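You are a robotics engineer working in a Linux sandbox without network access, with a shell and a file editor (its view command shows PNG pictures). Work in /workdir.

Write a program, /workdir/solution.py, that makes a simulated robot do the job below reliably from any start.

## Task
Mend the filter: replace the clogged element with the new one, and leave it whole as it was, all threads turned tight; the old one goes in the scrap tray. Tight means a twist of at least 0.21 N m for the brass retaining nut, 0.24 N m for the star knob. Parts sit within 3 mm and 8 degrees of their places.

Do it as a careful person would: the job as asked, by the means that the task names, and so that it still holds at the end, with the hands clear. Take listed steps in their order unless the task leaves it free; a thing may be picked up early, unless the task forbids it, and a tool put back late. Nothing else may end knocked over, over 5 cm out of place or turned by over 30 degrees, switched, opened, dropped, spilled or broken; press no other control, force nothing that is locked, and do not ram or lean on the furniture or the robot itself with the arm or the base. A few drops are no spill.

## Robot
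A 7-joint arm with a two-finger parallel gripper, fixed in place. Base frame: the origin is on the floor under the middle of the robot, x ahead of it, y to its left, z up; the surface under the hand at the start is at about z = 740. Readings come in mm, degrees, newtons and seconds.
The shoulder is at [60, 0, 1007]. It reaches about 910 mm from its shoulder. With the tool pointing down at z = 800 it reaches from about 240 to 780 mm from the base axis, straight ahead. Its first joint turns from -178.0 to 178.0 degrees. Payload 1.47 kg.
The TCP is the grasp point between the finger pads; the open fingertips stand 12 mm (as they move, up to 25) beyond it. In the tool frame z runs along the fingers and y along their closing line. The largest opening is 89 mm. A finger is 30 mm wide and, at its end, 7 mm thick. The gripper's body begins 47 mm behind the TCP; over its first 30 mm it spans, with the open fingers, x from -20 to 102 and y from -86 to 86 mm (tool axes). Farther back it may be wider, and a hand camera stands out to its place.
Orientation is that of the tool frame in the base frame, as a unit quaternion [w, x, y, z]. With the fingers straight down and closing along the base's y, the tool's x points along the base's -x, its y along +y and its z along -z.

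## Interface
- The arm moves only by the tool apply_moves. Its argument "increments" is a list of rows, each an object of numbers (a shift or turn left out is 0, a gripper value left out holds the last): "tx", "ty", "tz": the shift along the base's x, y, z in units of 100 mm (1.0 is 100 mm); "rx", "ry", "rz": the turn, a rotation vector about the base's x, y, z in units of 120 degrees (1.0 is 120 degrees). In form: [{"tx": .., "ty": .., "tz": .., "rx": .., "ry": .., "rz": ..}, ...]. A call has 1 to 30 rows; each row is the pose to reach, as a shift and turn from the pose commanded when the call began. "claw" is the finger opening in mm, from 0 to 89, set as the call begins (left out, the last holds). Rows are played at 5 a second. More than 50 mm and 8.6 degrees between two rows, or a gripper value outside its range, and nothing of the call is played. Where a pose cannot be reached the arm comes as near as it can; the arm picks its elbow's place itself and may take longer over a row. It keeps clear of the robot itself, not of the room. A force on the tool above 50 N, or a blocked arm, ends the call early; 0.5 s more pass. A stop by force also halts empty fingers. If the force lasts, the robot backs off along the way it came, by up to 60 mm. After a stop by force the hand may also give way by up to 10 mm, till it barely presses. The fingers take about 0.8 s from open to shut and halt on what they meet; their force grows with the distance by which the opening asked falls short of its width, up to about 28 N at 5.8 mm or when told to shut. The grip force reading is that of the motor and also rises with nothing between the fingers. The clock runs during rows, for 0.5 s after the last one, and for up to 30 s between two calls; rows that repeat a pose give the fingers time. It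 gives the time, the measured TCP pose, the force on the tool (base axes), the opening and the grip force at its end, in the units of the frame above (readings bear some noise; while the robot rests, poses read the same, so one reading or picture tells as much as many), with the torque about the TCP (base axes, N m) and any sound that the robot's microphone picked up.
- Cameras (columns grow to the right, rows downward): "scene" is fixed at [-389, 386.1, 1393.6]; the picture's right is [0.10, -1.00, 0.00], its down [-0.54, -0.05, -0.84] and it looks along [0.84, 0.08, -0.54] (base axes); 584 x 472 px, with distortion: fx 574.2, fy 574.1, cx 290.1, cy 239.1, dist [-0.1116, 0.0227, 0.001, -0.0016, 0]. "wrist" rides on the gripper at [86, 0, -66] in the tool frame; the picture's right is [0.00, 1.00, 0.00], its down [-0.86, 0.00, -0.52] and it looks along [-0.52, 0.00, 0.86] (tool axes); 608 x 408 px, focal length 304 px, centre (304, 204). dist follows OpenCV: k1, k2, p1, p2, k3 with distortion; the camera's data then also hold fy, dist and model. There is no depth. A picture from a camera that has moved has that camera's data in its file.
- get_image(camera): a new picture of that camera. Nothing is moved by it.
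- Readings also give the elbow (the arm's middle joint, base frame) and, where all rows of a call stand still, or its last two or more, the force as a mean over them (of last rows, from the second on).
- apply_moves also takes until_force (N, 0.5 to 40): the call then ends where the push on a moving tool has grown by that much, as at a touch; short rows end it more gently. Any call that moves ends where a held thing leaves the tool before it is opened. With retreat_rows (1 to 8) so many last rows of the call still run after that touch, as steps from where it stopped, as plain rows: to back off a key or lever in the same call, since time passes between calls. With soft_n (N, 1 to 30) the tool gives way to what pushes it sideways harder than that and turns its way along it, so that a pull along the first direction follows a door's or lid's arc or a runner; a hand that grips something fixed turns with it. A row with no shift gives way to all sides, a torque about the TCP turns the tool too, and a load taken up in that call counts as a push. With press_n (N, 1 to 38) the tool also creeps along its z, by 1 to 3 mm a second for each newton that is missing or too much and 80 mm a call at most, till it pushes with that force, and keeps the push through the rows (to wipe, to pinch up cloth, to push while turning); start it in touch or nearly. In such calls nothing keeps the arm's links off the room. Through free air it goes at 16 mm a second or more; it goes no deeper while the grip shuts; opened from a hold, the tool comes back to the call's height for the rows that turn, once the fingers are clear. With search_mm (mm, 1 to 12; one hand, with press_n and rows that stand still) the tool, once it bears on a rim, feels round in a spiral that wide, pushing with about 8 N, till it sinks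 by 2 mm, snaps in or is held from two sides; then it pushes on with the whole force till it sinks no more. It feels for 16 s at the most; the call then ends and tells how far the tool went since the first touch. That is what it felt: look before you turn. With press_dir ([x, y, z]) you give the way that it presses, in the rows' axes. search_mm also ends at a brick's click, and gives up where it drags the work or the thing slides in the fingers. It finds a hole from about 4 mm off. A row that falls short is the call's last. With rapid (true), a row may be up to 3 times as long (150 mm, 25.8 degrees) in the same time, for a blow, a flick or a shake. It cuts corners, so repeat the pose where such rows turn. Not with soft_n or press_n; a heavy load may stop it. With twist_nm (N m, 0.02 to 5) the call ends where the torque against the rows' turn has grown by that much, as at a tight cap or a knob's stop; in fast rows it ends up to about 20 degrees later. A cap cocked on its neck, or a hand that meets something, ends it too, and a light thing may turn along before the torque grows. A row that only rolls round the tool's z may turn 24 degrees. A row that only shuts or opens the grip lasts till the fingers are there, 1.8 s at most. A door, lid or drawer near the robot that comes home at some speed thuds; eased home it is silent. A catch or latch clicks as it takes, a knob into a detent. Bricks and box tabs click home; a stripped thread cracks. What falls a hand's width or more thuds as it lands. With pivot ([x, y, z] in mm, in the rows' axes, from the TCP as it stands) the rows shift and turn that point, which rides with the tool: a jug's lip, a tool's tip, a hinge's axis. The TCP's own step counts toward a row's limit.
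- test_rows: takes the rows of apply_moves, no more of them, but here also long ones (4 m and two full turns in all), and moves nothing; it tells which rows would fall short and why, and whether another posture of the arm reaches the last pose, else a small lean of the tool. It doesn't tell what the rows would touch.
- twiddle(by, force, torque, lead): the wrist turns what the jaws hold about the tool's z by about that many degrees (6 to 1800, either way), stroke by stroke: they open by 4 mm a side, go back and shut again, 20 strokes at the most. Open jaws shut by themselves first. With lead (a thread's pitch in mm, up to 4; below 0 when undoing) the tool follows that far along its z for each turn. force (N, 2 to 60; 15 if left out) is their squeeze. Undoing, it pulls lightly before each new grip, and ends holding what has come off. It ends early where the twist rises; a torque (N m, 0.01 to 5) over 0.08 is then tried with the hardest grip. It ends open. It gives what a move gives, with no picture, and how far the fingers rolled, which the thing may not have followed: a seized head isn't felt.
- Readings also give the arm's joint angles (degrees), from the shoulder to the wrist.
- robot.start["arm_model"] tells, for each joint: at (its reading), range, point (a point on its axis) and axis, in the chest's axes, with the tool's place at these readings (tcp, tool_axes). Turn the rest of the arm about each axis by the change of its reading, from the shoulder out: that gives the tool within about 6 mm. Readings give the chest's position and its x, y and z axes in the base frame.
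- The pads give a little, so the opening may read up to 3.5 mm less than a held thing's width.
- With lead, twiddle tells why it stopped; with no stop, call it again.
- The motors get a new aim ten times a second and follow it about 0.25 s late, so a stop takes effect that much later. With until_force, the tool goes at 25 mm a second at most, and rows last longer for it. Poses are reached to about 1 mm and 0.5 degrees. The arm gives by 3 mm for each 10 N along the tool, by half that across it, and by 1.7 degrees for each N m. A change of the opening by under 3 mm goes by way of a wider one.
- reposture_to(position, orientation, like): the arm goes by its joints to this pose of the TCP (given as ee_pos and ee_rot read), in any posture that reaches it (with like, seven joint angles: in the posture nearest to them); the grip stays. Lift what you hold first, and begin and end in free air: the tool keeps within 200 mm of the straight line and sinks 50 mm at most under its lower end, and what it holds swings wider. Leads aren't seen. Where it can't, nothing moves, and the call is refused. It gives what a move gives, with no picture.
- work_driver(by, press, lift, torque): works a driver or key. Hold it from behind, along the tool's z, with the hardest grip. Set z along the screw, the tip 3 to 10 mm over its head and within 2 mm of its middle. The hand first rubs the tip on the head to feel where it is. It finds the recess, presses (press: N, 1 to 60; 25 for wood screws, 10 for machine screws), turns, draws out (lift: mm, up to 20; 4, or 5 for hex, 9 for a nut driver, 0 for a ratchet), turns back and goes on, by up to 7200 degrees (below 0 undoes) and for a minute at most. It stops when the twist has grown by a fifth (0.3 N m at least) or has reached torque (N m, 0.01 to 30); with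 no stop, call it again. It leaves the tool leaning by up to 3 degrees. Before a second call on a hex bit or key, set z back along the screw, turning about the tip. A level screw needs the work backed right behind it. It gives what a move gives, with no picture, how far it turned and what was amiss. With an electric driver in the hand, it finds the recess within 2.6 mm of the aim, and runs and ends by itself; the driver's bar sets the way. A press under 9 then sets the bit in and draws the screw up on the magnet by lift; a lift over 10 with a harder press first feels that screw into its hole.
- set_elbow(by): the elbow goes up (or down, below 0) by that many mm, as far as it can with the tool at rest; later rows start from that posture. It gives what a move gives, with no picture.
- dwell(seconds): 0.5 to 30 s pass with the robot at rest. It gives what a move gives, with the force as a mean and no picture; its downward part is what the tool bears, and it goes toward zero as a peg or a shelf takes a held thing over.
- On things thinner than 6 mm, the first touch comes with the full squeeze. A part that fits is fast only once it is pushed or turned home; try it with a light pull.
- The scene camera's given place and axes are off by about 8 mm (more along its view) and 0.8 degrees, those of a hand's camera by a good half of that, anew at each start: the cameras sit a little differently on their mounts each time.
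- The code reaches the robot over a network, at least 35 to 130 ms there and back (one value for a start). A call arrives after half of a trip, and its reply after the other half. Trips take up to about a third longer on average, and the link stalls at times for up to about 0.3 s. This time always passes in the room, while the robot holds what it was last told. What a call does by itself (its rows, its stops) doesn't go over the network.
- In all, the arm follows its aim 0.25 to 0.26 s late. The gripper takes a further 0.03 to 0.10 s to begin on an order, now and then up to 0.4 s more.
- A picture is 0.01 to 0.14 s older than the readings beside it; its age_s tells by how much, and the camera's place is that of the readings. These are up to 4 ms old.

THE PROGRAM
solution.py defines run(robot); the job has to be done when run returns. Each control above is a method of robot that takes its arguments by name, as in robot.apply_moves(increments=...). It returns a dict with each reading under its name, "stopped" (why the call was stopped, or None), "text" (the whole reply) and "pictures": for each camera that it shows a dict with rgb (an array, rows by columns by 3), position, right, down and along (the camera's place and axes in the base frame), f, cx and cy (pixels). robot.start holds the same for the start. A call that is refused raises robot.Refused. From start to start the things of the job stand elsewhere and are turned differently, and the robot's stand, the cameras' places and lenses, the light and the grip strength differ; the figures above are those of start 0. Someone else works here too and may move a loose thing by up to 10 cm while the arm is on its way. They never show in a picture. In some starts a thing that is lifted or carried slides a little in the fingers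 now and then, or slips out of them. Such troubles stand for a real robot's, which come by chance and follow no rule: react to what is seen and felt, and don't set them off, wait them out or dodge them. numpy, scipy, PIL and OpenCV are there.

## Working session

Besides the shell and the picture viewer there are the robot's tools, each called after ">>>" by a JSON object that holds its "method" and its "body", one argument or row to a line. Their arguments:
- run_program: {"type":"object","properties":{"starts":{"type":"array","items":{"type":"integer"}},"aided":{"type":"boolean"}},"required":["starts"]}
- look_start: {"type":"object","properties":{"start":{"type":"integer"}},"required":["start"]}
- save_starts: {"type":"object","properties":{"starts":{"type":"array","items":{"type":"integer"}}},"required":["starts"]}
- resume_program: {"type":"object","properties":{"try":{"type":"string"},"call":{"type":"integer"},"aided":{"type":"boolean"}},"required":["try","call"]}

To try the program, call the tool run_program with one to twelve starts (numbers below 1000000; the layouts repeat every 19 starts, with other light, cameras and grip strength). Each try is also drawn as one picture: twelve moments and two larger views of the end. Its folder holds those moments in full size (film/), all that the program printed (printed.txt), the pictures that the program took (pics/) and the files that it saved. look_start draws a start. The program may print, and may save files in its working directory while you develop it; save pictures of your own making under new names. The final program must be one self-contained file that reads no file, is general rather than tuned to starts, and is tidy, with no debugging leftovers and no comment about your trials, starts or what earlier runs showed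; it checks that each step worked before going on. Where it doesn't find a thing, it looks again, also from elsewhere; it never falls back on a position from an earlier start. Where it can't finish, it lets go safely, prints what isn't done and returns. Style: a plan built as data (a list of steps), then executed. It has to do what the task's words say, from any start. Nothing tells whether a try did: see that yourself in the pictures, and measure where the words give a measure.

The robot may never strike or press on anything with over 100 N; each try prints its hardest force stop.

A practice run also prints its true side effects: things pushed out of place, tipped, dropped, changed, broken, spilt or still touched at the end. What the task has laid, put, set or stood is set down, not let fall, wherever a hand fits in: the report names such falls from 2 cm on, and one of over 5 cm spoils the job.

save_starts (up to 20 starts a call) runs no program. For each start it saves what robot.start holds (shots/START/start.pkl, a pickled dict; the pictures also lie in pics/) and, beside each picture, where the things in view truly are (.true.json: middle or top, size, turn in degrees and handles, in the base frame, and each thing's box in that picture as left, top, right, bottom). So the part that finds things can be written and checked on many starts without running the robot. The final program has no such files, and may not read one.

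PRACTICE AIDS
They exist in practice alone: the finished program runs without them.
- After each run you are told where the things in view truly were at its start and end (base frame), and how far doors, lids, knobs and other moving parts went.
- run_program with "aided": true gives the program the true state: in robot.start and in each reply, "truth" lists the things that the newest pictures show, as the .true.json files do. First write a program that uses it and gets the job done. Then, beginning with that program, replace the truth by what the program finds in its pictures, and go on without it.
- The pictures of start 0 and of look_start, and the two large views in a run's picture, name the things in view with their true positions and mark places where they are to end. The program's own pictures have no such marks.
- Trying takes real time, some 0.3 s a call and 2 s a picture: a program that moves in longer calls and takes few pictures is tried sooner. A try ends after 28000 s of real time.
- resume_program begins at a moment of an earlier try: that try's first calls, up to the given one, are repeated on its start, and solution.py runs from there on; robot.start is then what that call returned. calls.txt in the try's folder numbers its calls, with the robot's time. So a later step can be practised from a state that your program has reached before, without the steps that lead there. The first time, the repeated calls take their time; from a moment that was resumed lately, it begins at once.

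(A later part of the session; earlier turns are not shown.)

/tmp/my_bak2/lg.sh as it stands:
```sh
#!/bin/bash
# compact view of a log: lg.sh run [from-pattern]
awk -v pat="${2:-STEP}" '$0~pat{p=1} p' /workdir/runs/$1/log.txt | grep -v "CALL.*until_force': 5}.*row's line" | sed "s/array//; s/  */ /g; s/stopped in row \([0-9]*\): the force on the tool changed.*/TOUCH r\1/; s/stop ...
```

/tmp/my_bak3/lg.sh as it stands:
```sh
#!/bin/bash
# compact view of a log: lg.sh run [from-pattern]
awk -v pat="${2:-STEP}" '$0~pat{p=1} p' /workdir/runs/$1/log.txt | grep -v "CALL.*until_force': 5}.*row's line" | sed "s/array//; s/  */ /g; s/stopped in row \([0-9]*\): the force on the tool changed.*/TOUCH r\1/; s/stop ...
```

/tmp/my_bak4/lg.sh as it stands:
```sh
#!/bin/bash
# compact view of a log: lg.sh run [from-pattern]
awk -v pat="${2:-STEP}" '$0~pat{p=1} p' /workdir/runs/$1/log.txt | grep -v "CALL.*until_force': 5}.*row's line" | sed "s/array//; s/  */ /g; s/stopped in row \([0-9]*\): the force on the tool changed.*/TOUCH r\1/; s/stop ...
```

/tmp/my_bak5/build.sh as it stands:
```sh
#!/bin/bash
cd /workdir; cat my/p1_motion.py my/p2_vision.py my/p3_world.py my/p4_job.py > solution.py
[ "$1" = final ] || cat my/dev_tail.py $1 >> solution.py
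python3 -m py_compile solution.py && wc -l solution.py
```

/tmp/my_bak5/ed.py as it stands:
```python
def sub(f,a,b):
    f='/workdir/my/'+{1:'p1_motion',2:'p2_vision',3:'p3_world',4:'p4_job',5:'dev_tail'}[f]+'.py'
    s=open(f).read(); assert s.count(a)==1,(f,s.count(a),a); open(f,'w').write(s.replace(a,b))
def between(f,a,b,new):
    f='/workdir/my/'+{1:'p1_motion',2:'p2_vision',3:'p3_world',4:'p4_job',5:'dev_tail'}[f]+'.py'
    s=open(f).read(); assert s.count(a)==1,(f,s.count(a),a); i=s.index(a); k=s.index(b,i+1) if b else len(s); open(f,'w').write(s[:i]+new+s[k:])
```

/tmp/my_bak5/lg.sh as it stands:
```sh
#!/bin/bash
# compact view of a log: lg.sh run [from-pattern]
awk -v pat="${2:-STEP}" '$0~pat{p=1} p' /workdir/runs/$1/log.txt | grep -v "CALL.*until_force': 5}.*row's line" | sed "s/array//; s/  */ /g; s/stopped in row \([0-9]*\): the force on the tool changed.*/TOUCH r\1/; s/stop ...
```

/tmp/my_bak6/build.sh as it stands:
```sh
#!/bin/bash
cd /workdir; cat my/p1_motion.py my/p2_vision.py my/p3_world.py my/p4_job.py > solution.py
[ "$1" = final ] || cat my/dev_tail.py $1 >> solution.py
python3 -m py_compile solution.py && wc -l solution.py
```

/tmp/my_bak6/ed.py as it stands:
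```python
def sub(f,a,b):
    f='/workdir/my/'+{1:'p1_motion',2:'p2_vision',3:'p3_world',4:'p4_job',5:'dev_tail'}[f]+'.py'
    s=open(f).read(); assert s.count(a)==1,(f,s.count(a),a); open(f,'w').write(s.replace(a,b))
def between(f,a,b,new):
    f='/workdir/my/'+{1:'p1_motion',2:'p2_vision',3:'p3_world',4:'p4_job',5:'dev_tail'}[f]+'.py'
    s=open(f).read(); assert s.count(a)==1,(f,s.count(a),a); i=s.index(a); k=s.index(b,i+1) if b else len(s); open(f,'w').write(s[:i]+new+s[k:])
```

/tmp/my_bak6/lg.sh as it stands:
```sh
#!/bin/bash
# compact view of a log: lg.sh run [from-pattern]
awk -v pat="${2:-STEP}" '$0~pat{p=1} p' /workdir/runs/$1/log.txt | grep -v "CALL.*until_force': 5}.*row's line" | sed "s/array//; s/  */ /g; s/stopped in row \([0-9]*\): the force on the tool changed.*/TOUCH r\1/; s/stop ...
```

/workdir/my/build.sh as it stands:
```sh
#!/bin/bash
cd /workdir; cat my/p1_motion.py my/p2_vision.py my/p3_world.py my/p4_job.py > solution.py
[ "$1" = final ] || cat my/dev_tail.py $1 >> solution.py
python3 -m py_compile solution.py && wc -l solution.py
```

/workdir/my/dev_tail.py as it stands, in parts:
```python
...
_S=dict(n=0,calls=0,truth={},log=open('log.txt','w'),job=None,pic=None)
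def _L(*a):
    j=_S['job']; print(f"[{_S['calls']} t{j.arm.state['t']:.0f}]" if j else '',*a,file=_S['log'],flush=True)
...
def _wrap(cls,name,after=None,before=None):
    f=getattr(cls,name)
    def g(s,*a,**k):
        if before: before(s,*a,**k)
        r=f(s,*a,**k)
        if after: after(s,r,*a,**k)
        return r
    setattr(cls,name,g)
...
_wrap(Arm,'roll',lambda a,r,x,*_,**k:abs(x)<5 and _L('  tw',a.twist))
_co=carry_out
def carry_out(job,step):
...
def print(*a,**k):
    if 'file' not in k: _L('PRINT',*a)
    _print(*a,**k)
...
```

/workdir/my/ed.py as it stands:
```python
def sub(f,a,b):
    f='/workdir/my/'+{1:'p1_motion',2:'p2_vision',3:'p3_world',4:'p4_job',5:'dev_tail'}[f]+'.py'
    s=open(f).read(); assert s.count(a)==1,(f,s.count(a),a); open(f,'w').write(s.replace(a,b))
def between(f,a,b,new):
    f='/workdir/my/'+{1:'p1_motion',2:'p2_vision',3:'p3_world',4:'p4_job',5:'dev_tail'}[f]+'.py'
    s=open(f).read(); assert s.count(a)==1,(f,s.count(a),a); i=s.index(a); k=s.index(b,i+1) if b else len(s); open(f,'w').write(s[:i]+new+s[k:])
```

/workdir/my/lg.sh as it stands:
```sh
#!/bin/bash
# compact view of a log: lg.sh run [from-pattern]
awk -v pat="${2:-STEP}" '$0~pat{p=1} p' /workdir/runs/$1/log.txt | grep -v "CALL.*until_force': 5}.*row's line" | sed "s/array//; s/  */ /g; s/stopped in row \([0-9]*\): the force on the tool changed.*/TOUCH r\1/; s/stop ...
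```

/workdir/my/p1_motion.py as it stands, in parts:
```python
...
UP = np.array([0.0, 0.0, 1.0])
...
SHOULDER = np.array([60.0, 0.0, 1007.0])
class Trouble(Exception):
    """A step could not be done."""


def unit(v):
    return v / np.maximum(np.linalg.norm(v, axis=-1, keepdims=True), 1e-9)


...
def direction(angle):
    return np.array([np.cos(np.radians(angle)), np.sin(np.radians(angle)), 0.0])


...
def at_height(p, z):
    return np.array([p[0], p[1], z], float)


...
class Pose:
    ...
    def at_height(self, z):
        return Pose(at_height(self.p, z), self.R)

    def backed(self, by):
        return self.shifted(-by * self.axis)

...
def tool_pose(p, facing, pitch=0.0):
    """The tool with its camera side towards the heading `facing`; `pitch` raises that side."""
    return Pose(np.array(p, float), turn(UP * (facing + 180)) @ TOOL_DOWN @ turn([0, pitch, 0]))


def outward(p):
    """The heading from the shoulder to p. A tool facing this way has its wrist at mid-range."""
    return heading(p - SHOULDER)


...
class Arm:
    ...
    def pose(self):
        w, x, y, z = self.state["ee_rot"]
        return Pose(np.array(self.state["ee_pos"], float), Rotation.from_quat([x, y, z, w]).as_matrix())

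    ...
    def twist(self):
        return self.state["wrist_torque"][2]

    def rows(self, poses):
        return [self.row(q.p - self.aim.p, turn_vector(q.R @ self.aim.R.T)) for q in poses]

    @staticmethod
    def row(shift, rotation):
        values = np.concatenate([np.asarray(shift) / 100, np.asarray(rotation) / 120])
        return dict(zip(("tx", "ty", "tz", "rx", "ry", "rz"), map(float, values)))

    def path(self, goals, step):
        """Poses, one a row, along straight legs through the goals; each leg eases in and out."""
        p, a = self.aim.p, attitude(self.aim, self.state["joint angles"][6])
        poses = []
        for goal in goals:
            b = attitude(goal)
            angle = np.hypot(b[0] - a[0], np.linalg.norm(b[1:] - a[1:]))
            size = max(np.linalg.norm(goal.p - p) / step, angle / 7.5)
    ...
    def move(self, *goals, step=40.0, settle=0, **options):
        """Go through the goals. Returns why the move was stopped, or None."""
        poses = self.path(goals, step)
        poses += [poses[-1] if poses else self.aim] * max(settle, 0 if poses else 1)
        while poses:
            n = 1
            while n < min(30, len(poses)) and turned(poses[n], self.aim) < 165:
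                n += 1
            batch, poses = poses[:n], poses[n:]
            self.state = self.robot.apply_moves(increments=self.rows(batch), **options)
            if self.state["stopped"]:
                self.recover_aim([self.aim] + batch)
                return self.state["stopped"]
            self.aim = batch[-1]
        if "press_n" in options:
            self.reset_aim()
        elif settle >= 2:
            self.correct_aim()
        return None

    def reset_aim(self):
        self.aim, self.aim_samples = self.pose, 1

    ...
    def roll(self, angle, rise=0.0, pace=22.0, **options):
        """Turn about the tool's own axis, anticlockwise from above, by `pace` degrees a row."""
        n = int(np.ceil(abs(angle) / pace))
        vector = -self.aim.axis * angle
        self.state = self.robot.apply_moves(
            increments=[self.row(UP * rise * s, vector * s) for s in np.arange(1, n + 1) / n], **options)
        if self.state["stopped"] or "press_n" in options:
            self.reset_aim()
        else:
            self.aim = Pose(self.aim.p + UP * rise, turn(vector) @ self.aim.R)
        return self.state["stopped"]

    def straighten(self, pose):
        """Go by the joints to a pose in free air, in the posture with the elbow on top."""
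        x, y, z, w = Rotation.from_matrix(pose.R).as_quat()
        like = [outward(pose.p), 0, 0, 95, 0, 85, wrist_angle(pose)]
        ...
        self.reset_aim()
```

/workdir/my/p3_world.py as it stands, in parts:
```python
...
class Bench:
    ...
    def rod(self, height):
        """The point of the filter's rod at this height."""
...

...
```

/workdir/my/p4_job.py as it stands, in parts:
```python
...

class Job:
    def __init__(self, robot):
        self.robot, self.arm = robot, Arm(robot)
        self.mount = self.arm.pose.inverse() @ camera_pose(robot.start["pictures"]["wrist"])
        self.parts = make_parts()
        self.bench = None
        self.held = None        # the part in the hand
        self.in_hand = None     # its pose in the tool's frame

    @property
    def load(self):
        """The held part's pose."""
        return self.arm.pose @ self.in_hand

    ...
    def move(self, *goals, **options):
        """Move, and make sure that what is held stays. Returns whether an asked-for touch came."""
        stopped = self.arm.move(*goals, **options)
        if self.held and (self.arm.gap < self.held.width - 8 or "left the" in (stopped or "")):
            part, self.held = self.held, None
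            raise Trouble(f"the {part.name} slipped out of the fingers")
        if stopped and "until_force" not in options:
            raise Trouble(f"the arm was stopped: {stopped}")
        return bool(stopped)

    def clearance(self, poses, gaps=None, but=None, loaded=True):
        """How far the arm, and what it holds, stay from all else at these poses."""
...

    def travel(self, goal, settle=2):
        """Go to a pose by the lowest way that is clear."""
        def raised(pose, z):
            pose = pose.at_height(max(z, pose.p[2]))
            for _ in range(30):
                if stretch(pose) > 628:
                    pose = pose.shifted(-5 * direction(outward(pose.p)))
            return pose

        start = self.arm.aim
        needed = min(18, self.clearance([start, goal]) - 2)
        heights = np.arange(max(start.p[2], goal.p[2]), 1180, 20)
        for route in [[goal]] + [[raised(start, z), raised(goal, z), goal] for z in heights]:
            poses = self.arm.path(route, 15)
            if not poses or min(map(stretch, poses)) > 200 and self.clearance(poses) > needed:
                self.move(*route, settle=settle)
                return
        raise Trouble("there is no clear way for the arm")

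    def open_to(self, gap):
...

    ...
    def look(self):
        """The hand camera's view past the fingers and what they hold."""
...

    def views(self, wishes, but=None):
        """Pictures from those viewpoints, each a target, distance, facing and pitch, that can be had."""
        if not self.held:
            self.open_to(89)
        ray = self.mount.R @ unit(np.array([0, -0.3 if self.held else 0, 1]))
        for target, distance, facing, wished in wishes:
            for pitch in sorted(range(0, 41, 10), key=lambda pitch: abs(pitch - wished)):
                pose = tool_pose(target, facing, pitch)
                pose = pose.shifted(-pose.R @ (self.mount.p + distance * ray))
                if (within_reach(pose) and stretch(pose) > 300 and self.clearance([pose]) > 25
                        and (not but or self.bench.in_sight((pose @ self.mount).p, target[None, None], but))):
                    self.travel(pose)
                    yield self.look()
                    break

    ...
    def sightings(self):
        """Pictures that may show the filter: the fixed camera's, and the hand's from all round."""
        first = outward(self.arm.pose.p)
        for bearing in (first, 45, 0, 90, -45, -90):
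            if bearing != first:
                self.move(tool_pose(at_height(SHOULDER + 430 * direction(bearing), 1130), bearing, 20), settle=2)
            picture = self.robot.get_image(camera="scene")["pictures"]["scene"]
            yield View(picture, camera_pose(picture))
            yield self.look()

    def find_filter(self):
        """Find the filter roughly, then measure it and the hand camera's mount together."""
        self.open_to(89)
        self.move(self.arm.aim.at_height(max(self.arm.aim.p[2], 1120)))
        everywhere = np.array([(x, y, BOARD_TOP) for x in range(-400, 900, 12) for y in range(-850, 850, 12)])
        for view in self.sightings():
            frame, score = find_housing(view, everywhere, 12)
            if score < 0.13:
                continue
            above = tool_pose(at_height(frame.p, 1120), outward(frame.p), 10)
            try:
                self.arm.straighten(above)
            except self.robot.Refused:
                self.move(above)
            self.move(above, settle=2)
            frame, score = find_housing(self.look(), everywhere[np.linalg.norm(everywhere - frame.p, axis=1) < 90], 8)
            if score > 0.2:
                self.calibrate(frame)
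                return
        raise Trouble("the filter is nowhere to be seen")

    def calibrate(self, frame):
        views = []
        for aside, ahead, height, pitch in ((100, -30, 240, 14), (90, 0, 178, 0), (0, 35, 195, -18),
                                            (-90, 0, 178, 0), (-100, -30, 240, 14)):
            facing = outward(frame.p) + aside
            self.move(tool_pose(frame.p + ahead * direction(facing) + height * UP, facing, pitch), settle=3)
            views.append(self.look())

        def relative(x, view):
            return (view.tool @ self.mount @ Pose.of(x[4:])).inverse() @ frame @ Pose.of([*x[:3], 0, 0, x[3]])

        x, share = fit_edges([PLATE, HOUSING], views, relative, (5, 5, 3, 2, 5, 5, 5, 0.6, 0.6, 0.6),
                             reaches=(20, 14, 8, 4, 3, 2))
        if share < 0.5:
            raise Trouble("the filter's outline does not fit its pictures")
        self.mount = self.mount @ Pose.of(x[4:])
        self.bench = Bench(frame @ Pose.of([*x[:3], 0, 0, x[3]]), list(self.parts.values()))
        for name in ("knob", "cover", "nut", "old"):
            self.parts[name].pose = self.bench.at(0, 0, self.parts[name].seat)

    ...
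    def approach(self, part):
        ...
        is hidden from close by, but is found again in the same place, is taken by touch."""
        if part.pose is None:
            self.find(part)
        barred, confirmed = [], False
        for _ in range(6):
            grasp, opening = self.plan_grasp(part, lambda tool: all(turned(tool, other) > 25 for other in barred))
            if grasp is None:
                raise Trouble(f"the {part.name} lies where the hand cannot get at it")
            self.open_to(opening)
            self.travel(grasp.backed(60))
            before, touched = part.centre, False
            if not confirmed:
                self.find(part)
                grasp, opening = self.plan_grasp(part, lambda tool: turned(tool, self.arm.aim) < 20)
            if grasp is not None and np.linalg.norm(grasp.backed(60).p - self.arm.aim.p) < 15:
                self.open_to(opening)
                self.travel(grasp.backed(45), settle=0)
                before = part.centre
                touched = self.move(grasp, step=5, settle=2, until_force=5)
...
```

```bash
cd /workdir; my/lg.sh 026_start1008 "STEP put the new" 420 | head -14; python3 - <<'E'
import pickle,glob,numpy as np
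np.set_printoptions(suppress=True,linewidth=200)
T=pickle.load(open('/workdir/runs/026_start1008/trace.pkl','rb')); last=None
for r in T:
    q=np.array(r[8])
    if last is None or abs(q-last)[:6].max()>6: print(r[0],r[2],q); last=q
E
```

```text
[240 t435] ==== STEP put the new element on
[240 t435] grasp new [502. 439.2 820.9] wrist 0 lean 0 play 18
[242 t437]  {} [502.9, 420.1, 905.3] F [0.1, 0.7, 0.1] T -0.01 gap 56.5 | None | out of reach, approached as far as the arm can: row 13 (row 13: joint 1 at its end (1 is at the shoulder); short by 10.0 mm and 1.0 degrees) 
[243 t440] v42 recognise new True (0.76, 0) err [-0.2 0.1 -0.1] tilt 0.0/0 [-239.2 61.6 0. ] 
[243 t440] grasp new [501.8 439.1 820.9] wrist 0 lean 0 play 18
[243 t440] grasp new [501.8 439.1 820.9] wrist 0 lean 0 play 18
[244 t440]  {} [503.6, 419.7, 904.4] F [-0.1, -0.8, -0.2] T 0.01 gap 56.5 | None | out of reach, approached as far as the arm can: row 1 (row 1: joint 1 at its end (1 is at the shoulder); short by 30.0 mm and 2.0 degrees) 
[244 t442] grasp new [501.8 439.1 820.9] wrist 0 lean 0 play 18
[245 t442]  {} [503.2, 420.5, 903.5] F [1.1, -0.6, -0.5] T 0.02 gap 56.5 | None | out of reach, approached as far as the arm can: row 1 (row 1: joint 1 at its end (1 is at the shoulder); short by 30.0 mm and 2.0 degrees) 
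[245 t443] grasp new [501.8 439.1 820.9] wrist 0 lean 0 play 18
[246 t443]  {} [504.2, 420.9, 902.5] F [-0.1, -0.5, -0.2] T 0.02 gap 56.5 | None | out of reach, approached as far as the arm can: row 1 (row 1: joint 1 at its end (1 is at the shoulder); short by 28.0 mm and 2.0 degrees) 
[246 t444] grasp new [501.8 439.1 820.9] wrist 0 lean 0 play 18
[247 t444]  {} [504.1, 420.9, 902.6] F [-0.1, -0.6, 0.2] T 0.04 gap 56.5 | None | out of reach, approached as far as the arm can: row 1 (row 1: joint 1 at its end (1 is at the shoulder); short by 27.0 mm and 2.0 degrees) 
[247 t444] grasp new [501.8 439.1 820.9] wrist 0 lean 0 play 18
0.8 [391.2, 15.8, 1155.2] [  85.3  -49.7  -43.3  107.3  -33.7  109.6 -138.6]
5.1 [431.7, 197.3, 1119.6] [ 27.2 -18.8   0.7 113.7   0.1  75.1  -0.1]
11.1 [462.6, 177.2, 998.0] [  33.    -3.4  -15.4  115.4   12.6   73.1 -114. ]
13.3 [444.8, 200.7, 936.5] [ 36.1  -4.7  -8.4 127.3  -0.6  57.6 -89.8]
17.7 [476.0, 217.0, 953.1] [36.2 15.6 -9.9 97.9  2.4 84.9 -1.9]
22.0 [444.6, 200.1, 936.2] [ 38.9  -5.1 -11.1 127.8  -1.3  56.9  91.2]
24.3 [436.3, 228.8, 998.8] [ 41.8  -3.2  -3.8 115.2 -13.8  73.5 115.1]
28.7 [527.3, 197.0, 1087.0] [ 46.4  -9.2 -18.6 112.6 -14.   58.9  32.9]
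37.2 [491.2, 450.4, 879.8] [ 45.4  34.3   1.2  83.8  -0.8  61.8 -98.1]
41.6 [514.6, 447.9, 880.5] [ 56.1  38.5 -16.3  78.3  11.3  64.7  -6.7]
46.0 [508.5, 424.9, 880.6] [ 70.4  38.4 -36.6  85.   24.4  64.4  84.5]
53.0 [527.5, 197.0, 1087.1] [ 76.1 -12.6 -44.9 112.1 -21.7  60.9  38.4]
57.6 [529.1, 61.3, 935.6] [109.6 -14.9 -97.7 119.  -17.1  60.  -80.4]
62.0 [594.4, 3.2, 935.6] [ 134.4  -21.4 -127.6  104.   -18.6   64.1   12.6]
66.3 [524.6, -49.8, 935.9] [ 129.6   -2.2 -135.1  120.4   -2.1   58.3   94.8]
74.6 [443.7, 188.9, 966.9] [ 152.6   12.7 -129.6  125.4   11.1   63.   -47.3]
80.7 [439.8, 199.7, 908.2] [ 146.9    7.  -120.3  131.     7.7   52.7  -67.4]
84.5 [440.4, 199.8, 907.4] [ 123.1   23.2 -100.1  129.9   27.3   57.5   97.7]
89.4 [440.5, 199.5, 908.0] [ 149.6    6.2 -122.9  130.9    6.7   52.8 -102.9]
92.9 [440.0, 199.9, 908.7] [119.2  33.8 -99.2 128.7  37.8  63.1  89.9]
97.8 [440.4, 199.7, 909.5] [ 149.5    6.5 -122.8  130.8    6.9   53.  -103.2]
101.3 [440.6, 200.2, 909.7] [119.3  32.8 -99.2 128.6  37.   62.7  90.6]
106.2 [440.2, 199.4, 909.9] [ 150.4    6.6 -123.8  130.9    7.1   52.9 -103.1]
109.8 [440.9, 199.7, 909.1] [119.3  31.7 -98.9 128.6  35.8  62.2  91.3]
114.7 [440.2, 199.9, 910.0] [ 148.1    6.9 -121.5  130.9    7.6   53.  -103.7]
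118.2 [440.1, 199.9, 909.9] [120.   30.8 -99.3 128.9  35.   61.8  91.9]
123.2 [440.3, 199.7, 910.5] [ 150.7    6.8 -124.   131.     7.    52.8 -103.1]
126.8 [439.7, 199.8, 910.2] [120.6  30.  -99.6 128.9  34.2  61.4  92.6]
131.7 [440.1, 199.8, 911.4] [ 150.     6.9 -123.4  130.8    7.3   53.2 -103.3]
135.2 [439.6, 200.2, 911.5] [121.2  29.  -99.9 129.   33.1  61.   93.3]
140.1 [440.1, 199.9, 912.2] [ 150.4    6.9 -123.8  130.6    7.2   53.4 -103.2]
143.6 [440.1, 201.0, 911.9] [119.5  33.1 -99.5 128.4  37.1  63.4  90.5]
148.5 [439.9, 200.0, 912.9] [ 150.8    7.1 -124.1  130.7    7.3   53.3 -103.2]
152.1 [440.2, 199.9, 912.9] [119.8  32.5 -99.8 128.4  36.5  63.1  90.9]
156.8 [439.8, 200.4, 913.3] [ 149.6    7.4 -123.   130.6    7.7   53.5 -103.3]
160.4 [439.7, 199.5, 913.6] [ 120.3   32.  -100.2  128.6   35.9   62.8   91.1]
165.3 [440.1, 199.7, 914.3] [ 149.     7.6 -122.6  130.5    8.    53.7 -103.9]
170.1 [440.0, 199.5, 915.0] [ 118.1   38.8 -100.4  127.8   41.9   67.1   86.9]
175.0 [440.0, 200.2, 914.2] [ 148.5    7.6 -122.1  130.5    8.2   53.7 -103.9]
183.0 [569.8, 275.0, 811.0] [ 165.8  -45.4 -127.2   98.4  -41.8   58.    25.5]
198.4 [439.4, 200.2, 929.1] [114.4 -33.4 -77.4 127.  -36.   66.1 -34. ]
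202.6 [439.9, 200.2, 869.7] [121.3 -32.9 -88.6 131.4 -40.4  57.  -32. ]
210.4 [439.6, 200.2, 992.3] [111.  -33.8 -69.4 120.2 -32.5  75.6 -35.5]
215.3 [569.8, 150.1, 862.9] [ 143.3  -33.5 -119.   109.5  -34.7   57.9   23.3]
230.2 [440.0, 200.2, 940.2] [113.8 -33.9 -75.8 125.9 -35.8  68.  -34. ]
234.6 [439.8, 200.1, 880.2] [119.7 -32.2 -86.4 130.9 -39.   58.2 -32.9]
238.3 [440.5, 200.3, 879.8] [100.   -2.3 -72.  133.1  -3.   47.6 110.6]
243.9 [440.1, 199.7, 880.7] [121.2 -42.5 -84.9 129.8 -48.3  64.9 -72.2]
248.2 [440.5, 199.8, 880.6] [ 99.4  -2.5 -71.5 133.1  -3.2  47.8 110.7]
253.1 [440.3, 200.0, 882.5] [121.2 -42.7 -84.6 129.5 -48.   65.2 -72.6]
256.8 [440.3, 200.4, 881.8] [ 98.6  -2.8 -70.5 133.   -3.6  47.9 110.9]
261.7 [440.5, 199.6, 882.8] [121.  -42.3 -84.6 129.6 -47.7  64.9 -72.5]
265.3 [439.3, 199.6, 882.9] [ 97.8  -3.7 -69.7 133.2  -4.6  48.1 111.6]
270.2 [440.1, 200.1, 884.2] [121.1 -43.  -84.2 129.5 -48.4  65.7 -72.1]
273.7 [440.4, 199.9, 883.7] [ 96.   -3.3 -67.9 133.1  -4.1  48.1 111.2]
278.8 [440.1, 200.0, 884.7] [120.9 -42.5 -84.2 129.5 -47.8  65.3 -72.5]
282.4 [439.6, 200.0, 885.0] [ 98.3  -4.1 -70.1 132.9  -5.   48.5 112.1]
287.3 [440.3, 200.0, 885.7] [120.6 -41.8 -84.1 129.5 -47.3  65.1 -72.9]
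291.1 [440.1, 200.0, 885.4] [ 95.   -3.6 -66.9 132.9  -4.2  48.5 111.3]
296.0 [440.1, 199.9, 886.2] [120.6 -41.8 -84.  129.5 -47.1  65.1 -73. ]
299.5 [440.0, 200.0, 886.5] [ 92.8  -3.6 -64.5 132.9  -4.7  48.6 112. ]
304.4 [440.2, 200.1, 887.4] [120.4 -41.1 -83.9 129.6 -46.6  64.8 -73.3]
307.9 [440.6, 200.1, 886.9] [ 95.3  -3.6 -67.1 132.6  -4.5  48.9 111.6]
312.7 [439.8, 200.2, 888.9] [120.1 -39.5 -83.9 129.5 -45.   64.  -74.3]
316.2 [440.2, 200.0, 888.5] [ 92.6  -3.4 -64.5 132.3  -4.1  49.4 111.5]
321.1 [440.3, 199.9, 889.6] [119.7 -38.3 -84.  129.6 -43.8  63.3 -75.2]
325.8 [440.1, 199.8, 889.7] [ 92.7  -4.2 -64.5 132.6  -4.9  49.3 111.9]
330.8 [440.8, 199.8, 890.0] [119.5 -37.5 -84.  129.7 -43.1  62.7 -75.8]
334.6 [440.2, 199.6, 940.9] [115.1 -37.2 -75.8 125.6 -38.8  69.9 -77.7]
348.4 [451.3, 201.9, 957.1] [ 98.1 -12.9 -67.1 123.6 -13.4  62.4  10.2]
352.8 [440.0, 188.4, 956.9] [ 77.8 -12.2 -48.8 127.1 -10.4  61.5 106.9]
364.7 [440.0, 199.7, 948.9] [109.9 -29.2 -73.4 125.7 -30.6  66.5 -38. ]
369.1 [440.3, 199.5, 888.9] [117.  -27.2 -84.6 130.9 -33.1  56.5 -37.2]
372.6 [440.0, 200.0, 888.0] [ 95.   -4.  -66.7 132.6  -5.1  49.1 112.3]
377.5 [439.1, 199.0, 888.0] [119.3 -37.2 -84.2 129.9 -42.6  62.4 -76. ]
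382.2 [440.2, 199.4, 887.9] [ 89.7  -3.3 -61.6 132.6  -3.8  49.1 111.1]
386.9 [440.3, 198.6, 888.2] [119.4 -36.3 -84.6 129.7 -41.9  62.1 -76.7]
390.7 [440.2, 199.1, 939.3] [115.  -36.2 -76.2 125.6 -37.8  69.4 -78.4]
396.2 [459.1, 324.6, 808.7] [ 166.2  -36.9 -121.9  115.1  -40.8   51.3   27.4]
402.5 [460.1, 324.9, 845.2] [ 160.9  -36.7 -114.1  113.5  -40.4   57.2   27.3]
408.4 [439.2, 199.2, 919.1] [116.8 -39.  -78.7 127.6 -41.6  67.6 -30.1]
412.9 [439.3, 199.1, 859.8] [122.7 -39.9 -89.1 131.4 -47.6  59.9 -30.2]
420.6 [439.3, 198.3, 975.6] [114.2 -39.1 -71.4 121.9 -37.8  76.1 -34.7]
425.6 [535.1, 4.2, 918.6] [103.2 -27.  -94.9 119.  -30.7  62.1  22.6]
427.7 [535.5, 3.2, 850.7] [ 111.9  -31.1 -106.6  123.   -37.8   53.7   26.7]
435.0 [535.9, 4.5, 886.0] [ 107.1  -28.4 -100.2  121.7  -34.1   57.3   24.8]
440.2 [502.9, 420.1, 905.3] [175.2 -67.9 -92.2  81.4 -67.8  91.   33.5]
```

```bash
cd /workdir; python3 - <<'E'
import pickle,glob,numpy as np,re
np.set_printoptions(suppress=True,linewidth=200)
for r in ['020_start3','020_start4','018_start12','018_start17','020_start2','020_start0']:
    T=pickle.load(open(f'/workdir/runs/{r}/trace.pkl','rb')); t=np.array([x[0] for x in T]); q=np.array([x[8] for x in T])
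    S=[(int(m[1]),m[2]) for m in re.finditer(r't(\d+)\] ==== STEP (.*)',open(f'/workdir/runs/{r}/log.txt').read())]+[(9999,'')]
    print(r)
    for (a,n),(b,_) in zip(S,S[1:]):
        k=(t>=a-1)&(t<=b); print('   ',n[:28].ljust(28),'start',q[k][0][:3],'q1max',q[k][:,0].max(),'q3min',q[k][:,2].min(),'|q2|',abs(q[k][:,1]).max())
E
```

```text
020_start3
    find the new element and the start [ 23.4 -10.8   2.7] q1max 121.0 q3min -132.9 |q2| 43.7
    unscrew the star knob        start [ 116.2   -4.9 -132.9] q1max 150.4 q3min -138.6 |q2| 44.1
    lift the cover off           start [ 93.6  22.5 -64. ] q1max 143.6 q3min -135.1 |q2| 26.6
    unscrew the retaining nut    start [ 133.9  -21.  -123.3] q1max 158.8 q3min -132.6 |q2| 48.1
    put the clogged element in t start [ 153.6  -30.6 -125.7] q1max 153.6 q3min -129.1 |q2| 30.6
    put the new element on       start [ 108.5  -16.9 -116.8] q1max 173.1 q3min -127.7 |q2| 57.5
    put the retaining nut on     start [100.7 -51.6 -71.9] q1max 165.1 q3min -127.5 |q2| 59.2
    turn the retaining nut tight start [102.9 -57.7 -67.8] q1max 105.6 q3min -77.5 |q2| 64.8
    put the cover on             start [ 92.8 -39.7 -67.2] q1max 127.0 q3min -114.0 |q2| 48.0
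    put the star knob on         start [ 98.2 -47.4 -70.1] q1max 152.5 q3min -119.2 |q2| 47.6
    turn the star knob tight     start [ 95.9 -47.  -64.2] q1max 101.5 q3min -72.7 |q2| 54.0
    check the result with the ha start [ 73.5 -25.2 -52.3] q1max 73.5 q3min -52.3 |q2| 25.2
020_start4
    find the new element and the start [ 27.2 -11.4  -0.9] q1max 107.6 q3min -99.6 |q2| 56.7
    unscrew the star knob        start [ 86.1 -17.4 -98. ] q1max 146.9 q3min -111.0 |q2| 65.9
    lift the cover off           start [ 140.5  -39.3 -101.1] q1max 166.3 q3min -116.3 |q2| 58.2
    unscrew the retaining nut    start [ 165.6  -47.5 -112.1] q1max 165.6 q3min -112.1 |q2| 62.7
    put the clogged element in t start [ 114.9  -41.  -103.3] q1max 115.1 q3min -105.3 |q2| 54.6
    put the new element on       start [ 96.3 -39.6 -96.8] q1max 133.0 q3min -107.4 |q2| 61.7
    put the retaining nut on     start [103.5 -60.2 -70.2] q1max 118.1 q3min -108.3 |q2| 60.9
    turn the retaining nut tight start [103.4 -59.3 -67.4] q1max 105.9 q3min -77.4 |q2| 66.1
    put the cover on             start [ 89.1 -35.3 -65.4] q1max 169.0 q3min -122.1 |q2| 46.8
    put the star knob on         start [ 96.9 -46.5 -68.9] q1max 153.2 q3min -119.9 |q2| 46.5
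    turn the star knob tight     start [ 95.5 -46.  -63.9] q1max 100.9 q3min -72.4 |q2| 53.4
    check the result with the ha start [ 63.6 -20.8 -44.2] q1max 63.6 q3min -44.2 |q2| 21.0
018_start12
    find the new element and the start [ 13.9 -13.4   4.6] q1max 114.9 q3min -122.5 |q2| 31.2
    unscrew the star knob        start [ 111.5   -6.8 -133. ] q1max 147.5 q3min -141.4 |q2| 44.4
    lift the cover off           start [ 134.6   33.6 -102.4] q1max 134.6 q3min -132.6 |q2| 33.8
    unscrew the retaining nut    start [ 101.8   28.4 -134.5] q1max 138.2 q3min -134.5 |q2| 53.7
    put the clogged element in t start [ 122.2  -23.5 -121.9] q1max 124.3 q3min -128.1 |q2| 31.5
    put the new element on       start [ 107.2  -18.8 -120.6] q1max 153.9 q3min -120.6 |q2| 47.0
    put the retaining nut on     start [ 86.8 -45.7 -68.9] q1max 120.4 q3min -120.3 |q2| 45.7
    turn the retaining nut tight start [ 85.8 -45.4 -64.8] q1max 89.2 q3min -74.0 |q2| 46.9
    put the cover on             start [ 60.8 -23.7 -49.2] q1max 79.5 q3min -69.1 |q2| 35.0
    put the star knob on         start [ 74.8 -31.8 -59.5] q1max 76.8 q3min -63.9 |q2| 34.0
    turn the star knob tight     start [ 73.7 -34.  -56.1] q1max 80.7 q3min -66.8 |q2| 35.5
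    check the result with the ha start [ 47.1 -21.  -36. ] q1max 47.1 q3min -36.0 |q2| 21.7
018_start17
    find the new element and the start [ 23. -11.   3.] q1max 59.7 q3min -92.6 |q2| 40.2
    unscrew the star knob        start [ 59.7  40.2 -92.6] q1max 160.2 q3min -133.1 |q2| 56.3
    lift the cover off           start [ 156.   -34.7 -127. ] q1max 156.0 q3min -129.8 |q2| 34.7
    unscrew the retaining nut    start [140.4  20.6 -95.9] q1max 151.3 q3min -139.0 |q2| 45.8
    put the clogged element in t start [ 147.9  -29.6 -133.8] q1max 147.9 q3min -139.9 |q2| 29.7
    put the new element on       start [ 124.4   -9.9 -134.3] q1max 153.8 q3min -137.4 |q2| 21.4
    put the retaining nut on     start [ 142.9   17.8 -130.6] q1max 148.7 q3min -138.0 |q2| 31.4
    turn the retaining nut tight start [ 140.7   21.6 -130.5] q1max 141.6 q3min -130.5 |q2| 54.7
    put the cover on             start [ 125.3   31.5 -117.8] q1max 153.5 q3min -137.2 |q2| 50.8
    put the star knob on         start [ 142.    20.1 -130.4] q1max 160.0 q3min -132.7 |q2| 40.0
    turn the star knob tight     start [ 82.  -32.4 -57.6] q1max 89.6 q3min -68.6 |q2| 33.9
    check the result with the ha start [ 55.8 -19.3 -37.3] q1max 55.8 q3min -37.3 |q2| 19.3
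020_start2
    find the new element and the start [71.   0.6 -4.5] q1max 91.0 q3min -75.7 |q2| 58.6
    unscrew the star knob        start [ 87.3  40.2 -75.7] q1max 139.5 q3min -93.3 |q2| 41.5
    lift the cover off           start [55.7 19.9 17.8] q1max 55.7 q3min 7.9 |q2| 29.6
    unscrew the retaining nut    start [44.4 25.1  8.6] q1max 49.1 q3min 8.5 |q2| 38.7
    put the clogged element in t start [48.  33.2 22.7] q1max 48.0 q3min 14.4 |q2| 33.2
    put the new element on       start [20.4 20.5 15.5] q1max 80.2 q3min -6.2 |q2| 49.7
    put the retaining nut on     start [33.6  0.6 22.8] q1max 52.1 q3min 17.2 |q2| 38.2
    turn the retaining nut tight start [31.5 -1.6 25.2] q1max 36.4 q3min 20.5 |q2| 4.9
    put the cover on             start [27.7 -1.3 28.9] q1max 33.1 q3min 21.9 |q2| 31.5
    put the star knob on         start [24.9 -0.2 32.1] q1max 45.2 q3min 28.8 |q2| 29.2
    turn the star knob tight     start [24.5 -2.6 31.7] q1max 29.8 q3min 27.1 |q2| 2.7
    check the result with the ha start [27.6 -2.7 28.4] q1max 27.6 q3min 28.4 |q2| 4.5
020_start0
    find the new element and the start [ 90.4   6.3 -13.9] q1max 97.6 q3min -69.8 |q2| 37.4
    unscrew the star knob        start [ 97.6  30.5 -69.8] q1max 136.9 q3min -74.7 |q2| 45.0
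    lift the cover off           start [ 93.2  39.4 -43.4] q1max 114.6 q3min -43.4 |q2| 39.4
    unscrew the retaining nut    start [113.5  31.8 -34.3] q1max 128.3 q3min -64.0 |q2| 31.8
    put the clogged element in t start [ 81.7  24.6 -29.8] q1max 95.0 q3min -42.9 |q2| 28.9
    put the new element on       start [ 79.4  22.8 -39.1] q1max 91.5 q3min -39.1 |q2| 41.1
    put the retaining nut on     start [ 89.7   6.3 -22.4] q1max 89.7 q3min -24.9 |q2| 30.3
    turn the retaining nut tight start [ 86.8   4.5 -18.8] q1max 88.5 q3min -20.9 |q2| 9.6
    put the cover on             start [71.1  4.6 -2.9] q1max 101.2 q3min -19.8 |q2| 32.2
    put the star knob on         start [75.3  5.6 -6.7] q1max 75.3 q3min -16.1 |q2| 37.3
    turn the star knob tight     start [72.   3.4 -3.9] q1max 73.6 q3min -5.6 |q2| 7.1
    check the result with the ha start [62.8  3.2  5.5] q1max 62.9 q3min 5.2 |q2| 3.2
```

```bash
cd /workdir; grep -c "out of reach" runs/026_start1008/log.txt; grep "out of reach" runs/026_start1008/log.txt | cut -c1-12 | tr '\n' ' '; python3 - <<'E'
exec(open('my/ed.py').read())
sub(1,'''    """A step could not be done."""
''','''    """A step could not be done."""


class OutOfReach(Trouble):
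    """The arm fell short of a pose."""
''')
sub(1,'''        return self.state["wrist_torque"][2]
''','''        return self.state["wrist_torque"][2]

    @property
    def fell_short(self):
        return "out of reach" in self.state["text"]

    @property
    def wound_up(self):
        """Whether the first and third joints, which can turn against each other, have drifted apart."""
        return abs(self.state["joint angles"][2]) > 50

    @property
    def joint_room(self):
        """How near the nearest joint is to the end of its range."""
        ends = np.array(self.robot.start["arm_model"]["range"])
        return abs(ends.T - self.state["joint angles"]).min()
''')
sub(1,'''                return self.state["stopped"]
            self.aim = batch[-1]
''','''                return self.state["stopped"]
            if self.fell_short:
                self.reset_aim()
                return None
            self.aim = batch[-1]
''')
sub(1,'''        if self.state["stopped"] or "press_n" in options:''','''        if self.state["stopped"] or self.fell_short or "press_n" in options:''')
sub(4,'''            raise Trouble(f"the arm was stopped: {stopped}")
''','''            raise Trouble(f"the arm was stopped: {stopped}")
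        if goals and not stopped and self.arm.fell_short and np.linalg.norm(self.arm.aim.p - goals[-1].p) > 5:
            raise OutOfReach("the arm falls short of its goal")
''')
sub(4,'''    def travel(self, goal, settle=2):
        """Go to a pose by the lowest way that is clear."""
''','''    def travel(self, goal, settle=2):
        """Go to a pose. If a joint comes near its end, go there anew from a better posture."""
        with suppress(OutOfReach):
            self.go(goal, settle)
            if self.arm.joint_room > 10:
                return
        self.unwind()
        self.go(goal, settle)

    def unwind(self):
        """Bring the elbow back on top, high above the filter."""
        above = hovering(self.bench.rod(0))
        self.go(above, settle=0)
        with suppress(self.robot.Refused):
            self.arm.straighten(above)

    def go(self, goal, settle):
        """Go to a pose by the lowest way that is clear."""
''')
sub(4,'''class Job:
''','''def hovering(point):
    """A tool pose high over a point, in free air."""
    return tool_pose(at_height(point, 1120), outward(point), 10)


class Job:
''')
sub(4,'''            above = tool_pose(at_height(frame.p, 1120), outward(frame.p), 10)
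            try:
                self.arm.straighten(above)
            except self.robot.Refused:
                self.move(above)
            self.move(above, settle=2)
''','''            with suppress(self.robot.Refused):
                self.arm.straighten(hovering(frame.p))
            with suppress(OutOfReach):
                self.move(hovering(frame.p), settle=2)
''')
sub(4,'''                    self.travel(pose)
                    yield self.look()''','''                    with suppress(OutOfReach):
                        self.travel(pose)
                    yield self.look()''')
sub(4,'''                self.move(tool_pose(at_height(SHOULDER + 430 * direction(bearing), 1130), bearing, 20), settle=2)
''','''                with suppress(OutOfReach):
                    self.move(tool_pose(at_height(SHOULDER + 430 * direction(bearing), 1130), bearing, 20), settle=2)
''')
sub(4,'''            self.move(tool_pose(frame.p + ahead * direction(facing) + height * UP, facing, pitch), settle=3)
''','''            with suppress(OutOfReach):
                self.move(tool_pose(frame.p + ahead * direction(facing) + height * UP, facing, pitch), settle=3)
''')
sub(4,'''            self.open_to(opening)
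            self.travel(grasp.backed(60))
''','''            if self.arm.wound_up:
                self.unwind()
            self.open_to(opening)
            self.travel(grasp.backed(60))
''')
sub(5,"""_co=carry_out""","""_wrap(Job,'unwind',lambda j,r:_L('UNWOUND',_S['q'],'->',j.arm.state['joint angles'],'held',j.held and j.held.name),lambda j:_S.update(q=j.arm.state['joint angles']))
_co=carry_out""")
E
my/build.sh
```

```text
43
[242 t437]   [244 t440]   [245 t442]   [246 t443]   [247 t444]   [248 t444]   [251 t447]   [253 t450]   [255 t451]   [256 t452]   [257 t453]   [258 t454]   [259 t455]   [262 t458]   [264 t460]   [266 t461]   [267 t462]   [268 t463]   [269 t464]   [270 t465]   [273 t468]   [275 t470]   [277 t471]   [278 t473]   [279 t473]   [280 t474]   [281 t475]   [284 t478]   [286 t481]   [288 t482]   [289 t484]   [290 t484]   [291 t485]   [292 t486]   [295 t489]   [297 t492]   [299 t493]   [300 t494]   [301 t495]   [302 t496]   [303 t497]   [306 t500]   [307 t501]   1724 solution.py
```

>>> {"method": "run_program", "body": {
  "starts": [1008,1022,1024,1025,1028,1029],
  "aided": true
}}

```text
start 1008: the program ran to its end; ended at 763 s after 449 calls; force stops 0; side effects: none; picture: runs/027_start1008/film.png
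truly, at the start (base frame, mm): element middle [502.0, 439.0, 786.0], turned 24.0 degrees; filter cover middle [440.0, 200.0, 835.0], turned -90.0 degrees; star knob middle [440.0, 200.0, 891.0], turned -90.0 degrees; scrap tray top [535.0, 5.0, 762.0], turned -90.0 degrees; scrap tray middle [535.0, 5.0, 773.0], turned -90.0 degrees; filter head middle [440.0, 200.0, 829.0], turned -90.0 degrees
truly, at the end (base frame, mm): filter cover middle [440.0, 199.0, 835.0], turned -90.0 degrees; star knob middle [440.0, 200.0, 891.0], turned 58.0 degrees; clogged element middle [535.0, 6.0, 790.0], turned 180.0 degrees; scrap tray top [535.0, 5.0, 762.0], turned -90.0 degrees; filter head middle [440.0, 200.0, 829.0], turned -90.0 degrees; filter kit board middle [460.0, 200.0, 749.0], turned -90.0 degrees; scrap tray middle [535.0, 5.0, 773.0], turned -90.0 degrees; filter leaflet middle [814.0, 125.0, 873.0], turned -100.0 degrees
The retaining nut is turned tight, to 0.42 N m.
The star knob is turned tight, to 0.46 N m.
The filter has its new element and both threads are tight.
t 762.8 calls 449 pics 73

start 1022: the program ran to its end; ended at 759 s after 446 calls; force stops 0; side effects: none; picture: runs/027_start1022/film.png
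truly, at the start (base frame, mm): element middle [490.0, 386.0, 786.0], turned 99.0 degrees; filter cover middle [440.0, 250.0, 835.0], turned -90.0 degrees; star knob middle [440.0, 250.0, 891.0], turned -90.0 degrees; scrap tray top [535.0, 55.0, 762.0], turned -90.0 degrees; filter head middle [440.0, 250.0, 829.0], turned -90.0 degrees; filter kit board middle [460.0, 250.0, 749.0], turned -90.0 degrees
truly, at the end (base frame, mm): filter cover middle [439.0, 251.0, 835.0], turned -90.0 degrees; star knob middle [440.0, 250.0, 891.0], turned 55.0 degrees; clogged element middle [536.0, 55.0, 790.0], turned -174.0 degrees; scrap tray top [535.0, 55.0, 762.0], turned -90.0 degrees; filter head middle [440.0, 250.0, 829.0], turned -90.0 degrees; filter kit board middle [460.0, 250.0, 749.0], turned -90.0 degrees; scrap tray middle [535.0, 55.0, 773.0], turned -90.0 degrees; filter leaflet middle [819.0, 155.0, 873.0], turned -109.0 degrees
The retaining nut is turned tight, to 0.46 N m.
The star knob is turned tight, to 0.50 N m.
The filter has its new element and both threads are tight.
t 759.1 calls 446 pics 73

start 1024: the program ran to its end; ended at 821 s after 477 calls; force stops 0; side effects: none; picture: runs/027_start1024/film.png
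truly, at the start (base frame, mm): element middle [452.0, 219.0, 786.0], turned -34.0 degrees; filter cover middle [440.0, 100.0, 835.0], turned -90.0 degrees; star knob middle [440.0, 100.0, 891.0], turned -90.0 degrees; scrap tray top [535.0, -95.0, 762.0], turned -90.0 degrees; scrap tray middle [535.0, -95.0, 773.0], turned -90.0 degrees; filter head middle [440.0, 100.0, 829.0], turned -90.0 degrees
truly, at the end (base frame, mm): filter cover middle [440.0, 99.0, 835.0], turned -90.0 degrees; star knob middle [440.0, 100.0, 891.0], turned 54.0 degrees; clogged element middle [535.0, -96.0, 790.0], turned 168.0 degrees; scrap tray top [535.0, -95.0, 762.0], turned -90.0 degrees; filter head middle [440.0, 100.0, 829.0], turned -90.0 degrees; filter kit board middle [460.0, 100.0, 749.0], turned -90.0 degrees; scrap tray middle [535.0, -95.0, 773.0], turned -90.0 degrees; filter leaflet middle [806.0, 71.0, 873.0], turned -104.0 degrees
The retaining nut is turned tight, to 0.45 N m.
The star knob is turned tight, to 0.45 N m.
The filter has its new element and both threads are tight.
t 821.3 calls 477 pics 80

start 1025: the program ran to its end; ended at 812 s after 470 calls; force stops 0; side effects: none; picture: runs/027_start1025/film.png
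truly, at the start (base frame, mm): element middle [329.0, 671.0, 786.0], turned -132.0 degrees; filter cover middle [311.0, 523.0, 835.0], turned -45.0 degrees; star knob middle [311.0, 523.0, 891.0], turned -45.0 degrees; scrap tray top [516.0, 453.0, 762.0], turned -45.0 degrees; filter head middle [311.0, 523.0, 829.0], turned -45.0 degrees; filter kit board middle [325.0, 537.0, 749.0], turned -45.0 degrees
truly, at the end (base frame, mm): filter cover middle [312.0, 523.0, 835.0], turned -45.0 degrees; star knob middle [311.0, 523.0, 891.0], turned 104.0 degrees; clogged element middle [517.0, 452.0, 790.0], turned -136.0 degrees; scrap tray top [516.0, 452.0, 762.0], turned -45.0 degrees; filter head middle [311.0, 523.0, 829.0], turned -45.0 degrees; filter kit board middle [325.0, 537.0, 749.0], turned -45.0 degrees; filter leaflet middle [613.0, 684.0, 873.0], turned -41.0 degrees; scrap tray middle [516.0, 452.0, 773.0], turned -45.0 degrees
The retaining nut is turned tight, to 0.43 N m.
The star knob is turned tight, to 0.45 N m.
The filter has its new element and both threads are tight.
t 811.8 calls 470 pics 83

start 1028: the program ran to its end; ended at 789 s after 469 calls; force stops 0; side effects: none; picture: runs/027_start1028/film.png
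truly, at the start (base frame, mm): element middle [328.0, 691.0, 760.0], turned -44.0 degrees; filter cover middle [311.0, 382.0, 835.0], turned -45.0 degrees; star knob middle [311.0, 382.0, 891.0], turned -45.0 degrees; scrap tray top [516.0, 311.0, 762.0], turned -45.0 degrees; filter head middle [311.0, 382.0, 829.0], turned -45.0 degrees; filter kit board middle [325.0, 396.0, 749.0], turned -45.0 degrees
truly, at the end (base frame, mm): filter cover middle [312.0, 381.0, 835.0], turned -47.0 degrees; star knob middle [311.0, 381.0, 891.0], turned 106.0 degrees; clogged element middle [517.0, 310.0, 790.0], turned -151.0 degrees; scrap tray top [516.0, 311.0, 762.0], turned -45.0 degrees; filter head middle [311.0, 381.0, 829.0], turned -45.0 degrees; filter kit board middle [325.0, 396.0, 749.0], turned -45.0 degrees; scrap tray middle [516.0, 311.0, 773.0], turned -45.0 degrees; filter leaflet middle [561.0, 662.0, 873.0], turned -42.0 degrees
The retaining nut is turned tight, to 0.47 N m.
The star knob is turned tight, to 0.41 N m.
The filter has its new element and both threads are tight.
t 788.7 calls 469 pics 79

start 1029: the program ran to its end; ended at 776 s after 449 calls; force stops 0; side effects: none; picture: runs/027_start1029/film.png
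truly, at the start (base frame, mm): element middle [631.0, 286.0, 768.0], turned 134.0 degrees; filter cover middle [440.0, 100.0, 835.0], turned -90.0 degrees; star knob middle [440.0, 100.0, 891.0], turned -90.0 degrees; scrap tray top [535.0, -95.0, 762.0], turned -90.0 degrees; filter head middle [440.0, 100.0, 829.0], turned -90.0 degrees
truly, at the end (base frame, mm): filter cover middle [440.0, 100.0, 835.0], turned -90.0 degrees; star knob middle [440.0, 99.0, 891.0], turned 62.0 degrees; clogged element middle [536.0, -95.0, 790.0], turned 168.0 degrees; scrap tray top [535.0, -95.0, 762.0], turned -90.0 degrees; filter head middle [440.0, 99.0, 829.0], turned -90.0 degrees; filter kit board middle [460.0, 100.0, 749.0], turned -90.0 degrees; scrap tray middle [535.0, -95.0, 773.0], turned -90.0 degrees; filter leaflet middle [786.0, 3.0, 873.0], turned -78.0 degrees
The retaining nut is turned tight, to 0.43 N m.
The star knob is turned tight, to 0.50 N m.
The filter has its new element and both threads are tight.
t 775.6 calls 449 pics 73
```

```bash
cd /workdir; for r in runs/027_*; do echo $r; grep "UNWOUND\|out of reach\|PRINT\|recognise.*False" $r/log.txt | cut -c1-260; done; python3 - <<'E'
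import pickle,glob,numpy as np
np.set_printoptions(suppress=True,linewidth=200)
for f in sorted(glob.glob('/workdir/runs/027*/trace.pkl')):
    T=pickle.load(open(f,'rb')); q=np.array([r[8] for r in T if r[0]>100]); print(f[14:27],q.min(0),q.max(0))
E
```

```text
runs/027_start1008
[35 t72] UNWOUND [71.9, 53.0, -99.0, 116.3, 52.9, 81.0, 54.8] -> [27.6, -17.2, 0.1, 112.2, 0.2, 74.9, -0.1] held None
[324 t559] PRINT The retaining nut is turned tight, to 0.42 N m.
[439 t753] PRINT The star knob is turned tight, to 0.46 N m.
[449 t763] PRINT The filter has its new element and both threads are tight.
[449 t763] PRINT t 762.8 calls 449 pics 73
runs/027_start1022
[35 t73] UNWOUND [78.3, 42.5, -93.0, 115.6, 44.8, 73.3, 61.9] -> [32.3, -12.4, 0.8, 107.7, 0.5, 74.7, -0.4] held None
[320 t556] PRINT The retaining nut is turned tight, to 0.46 N m.
[436 t749] PRINT The star knob is turned tight, to 0.50 N m.
[446 t759] PRINT The filter has its new element and both threads are tight.
[446 t759] PRINT t 759.1 calls 446 pics 73
runs/027_start1024
[35 t73] UNWOUND [57.3, 52.7, -96.1, 114.0, 53.4, 80.4, 55.7] -> [14.3, -24.2, 0.4, 117.9, 0.3, 76.2, 0.0] held None
[234 t420] v43 recognise nut False (0.0, 0) err [70.5 43.2  0.2] tilt 0.0/0 [-174.3  130.6    0. ] 
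[351 t613] PRINT The retaining nut is turned tight, to 0.45 N m.
[467 t811] PRINT The star knob is turned tight, to 0.45 N m.
[477 t821] PRINT The filter has its new element and both threads are tight.
[477 t821] PRINT t 821.3 calls 477 pics 80
runs/027_start1025
[236 t416] v44 recognise nut False (0.0, 0) err [ 70.9 -47.5   0.2] tilt 0.0/0 [ 75.  107.4   0. ] 
[238 t418] v45 recognise nut False (0.0, 0) err [ 70.9 -47.5   0.2] tilt 0.0/0 [ 75.  107.4   0. ] 
[345 t607] PRINT The retaining nut is turned tight, to 0.43 N m.
[460 t802] PRINT The star knob is turned tight, to 0.45 N m.
[470 t812] PRINT The filter has its new element and both threads are tight.
[470 t812] PRINT t 811.8 calls 470 pics 83
runs/027_start1028
[35 t68] UNWOUND [89.1, 45.5, -80.0, 98.5, 46.2, 76.8, 65.5] -> [55.7, -11.7, 0.9, 106.9, 0.1, 75.0, -0.4] held None
[345 t594] PRINT The retaining nut is turned tight, to 0.47 N m.
[459 t779] PRINT The star knob is turned tight, to 0.41 N m.
[469 t789] PRINT The filter has its new element and both threads are tight.
[469 t789] PRINT t 788.7 calls 469 pics 79
runs/027_start1029
[35 t73] UNWOUND [115.1, -4.7, -131.8, 117.6, -4.0, 59.1, 96.5] -> [14.6, -24.1, 0.0, 118.1, 0.2, 76.0, 0.0] held None
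[325 t570] PRINT The retaining nut is turned tight, to 0.43 N m.
[439 t766] PRINT The star knob is turned tight, to 0.50 N m.
[449 t776] PRINT The filter has its new element and both threads are tight.
[449 t776] PRINT t 775.6 calls 449 pics 73
027_start1008 [  -3.    -8.8    3.3   83.5  -15.4   38.8 -109.5] [ 29.5  40.3  21.3 134.5   3.   67.2 117.6]
027_start1022 [  -0.2   -5.     5.6   97.3  -14.5   36.4 -108.2] [ 25.6  32.   23.5 129.3   1.8  70.6 124.3]
027_start1024 [  -6.1  -15.9  -16.4   96.8  -14.2   36.6 -110.9] [ 37.6  33.7  22.8 142.1   6.7  67.4 108.5]
027_start1025 [  49.2   18.8  -42.    57.4   -8.6   39.6 -108.6] [ 98.2  52.9  18.1 114.8  26.2  75.9 105.8]
027_start1028 [  16.7   -5.3   -1.6   51.  -104.7   18.3 -115.1] [ 77.3  59.7  41.7 128.8   2.2  99.8 123.8]
027_start1029 [  -6.   -16.2  -13.9   79.2   -7.8   34.7 -111.1] [ 29.   43.6  20.6 142.2   4.7  67.6 106.6]
```

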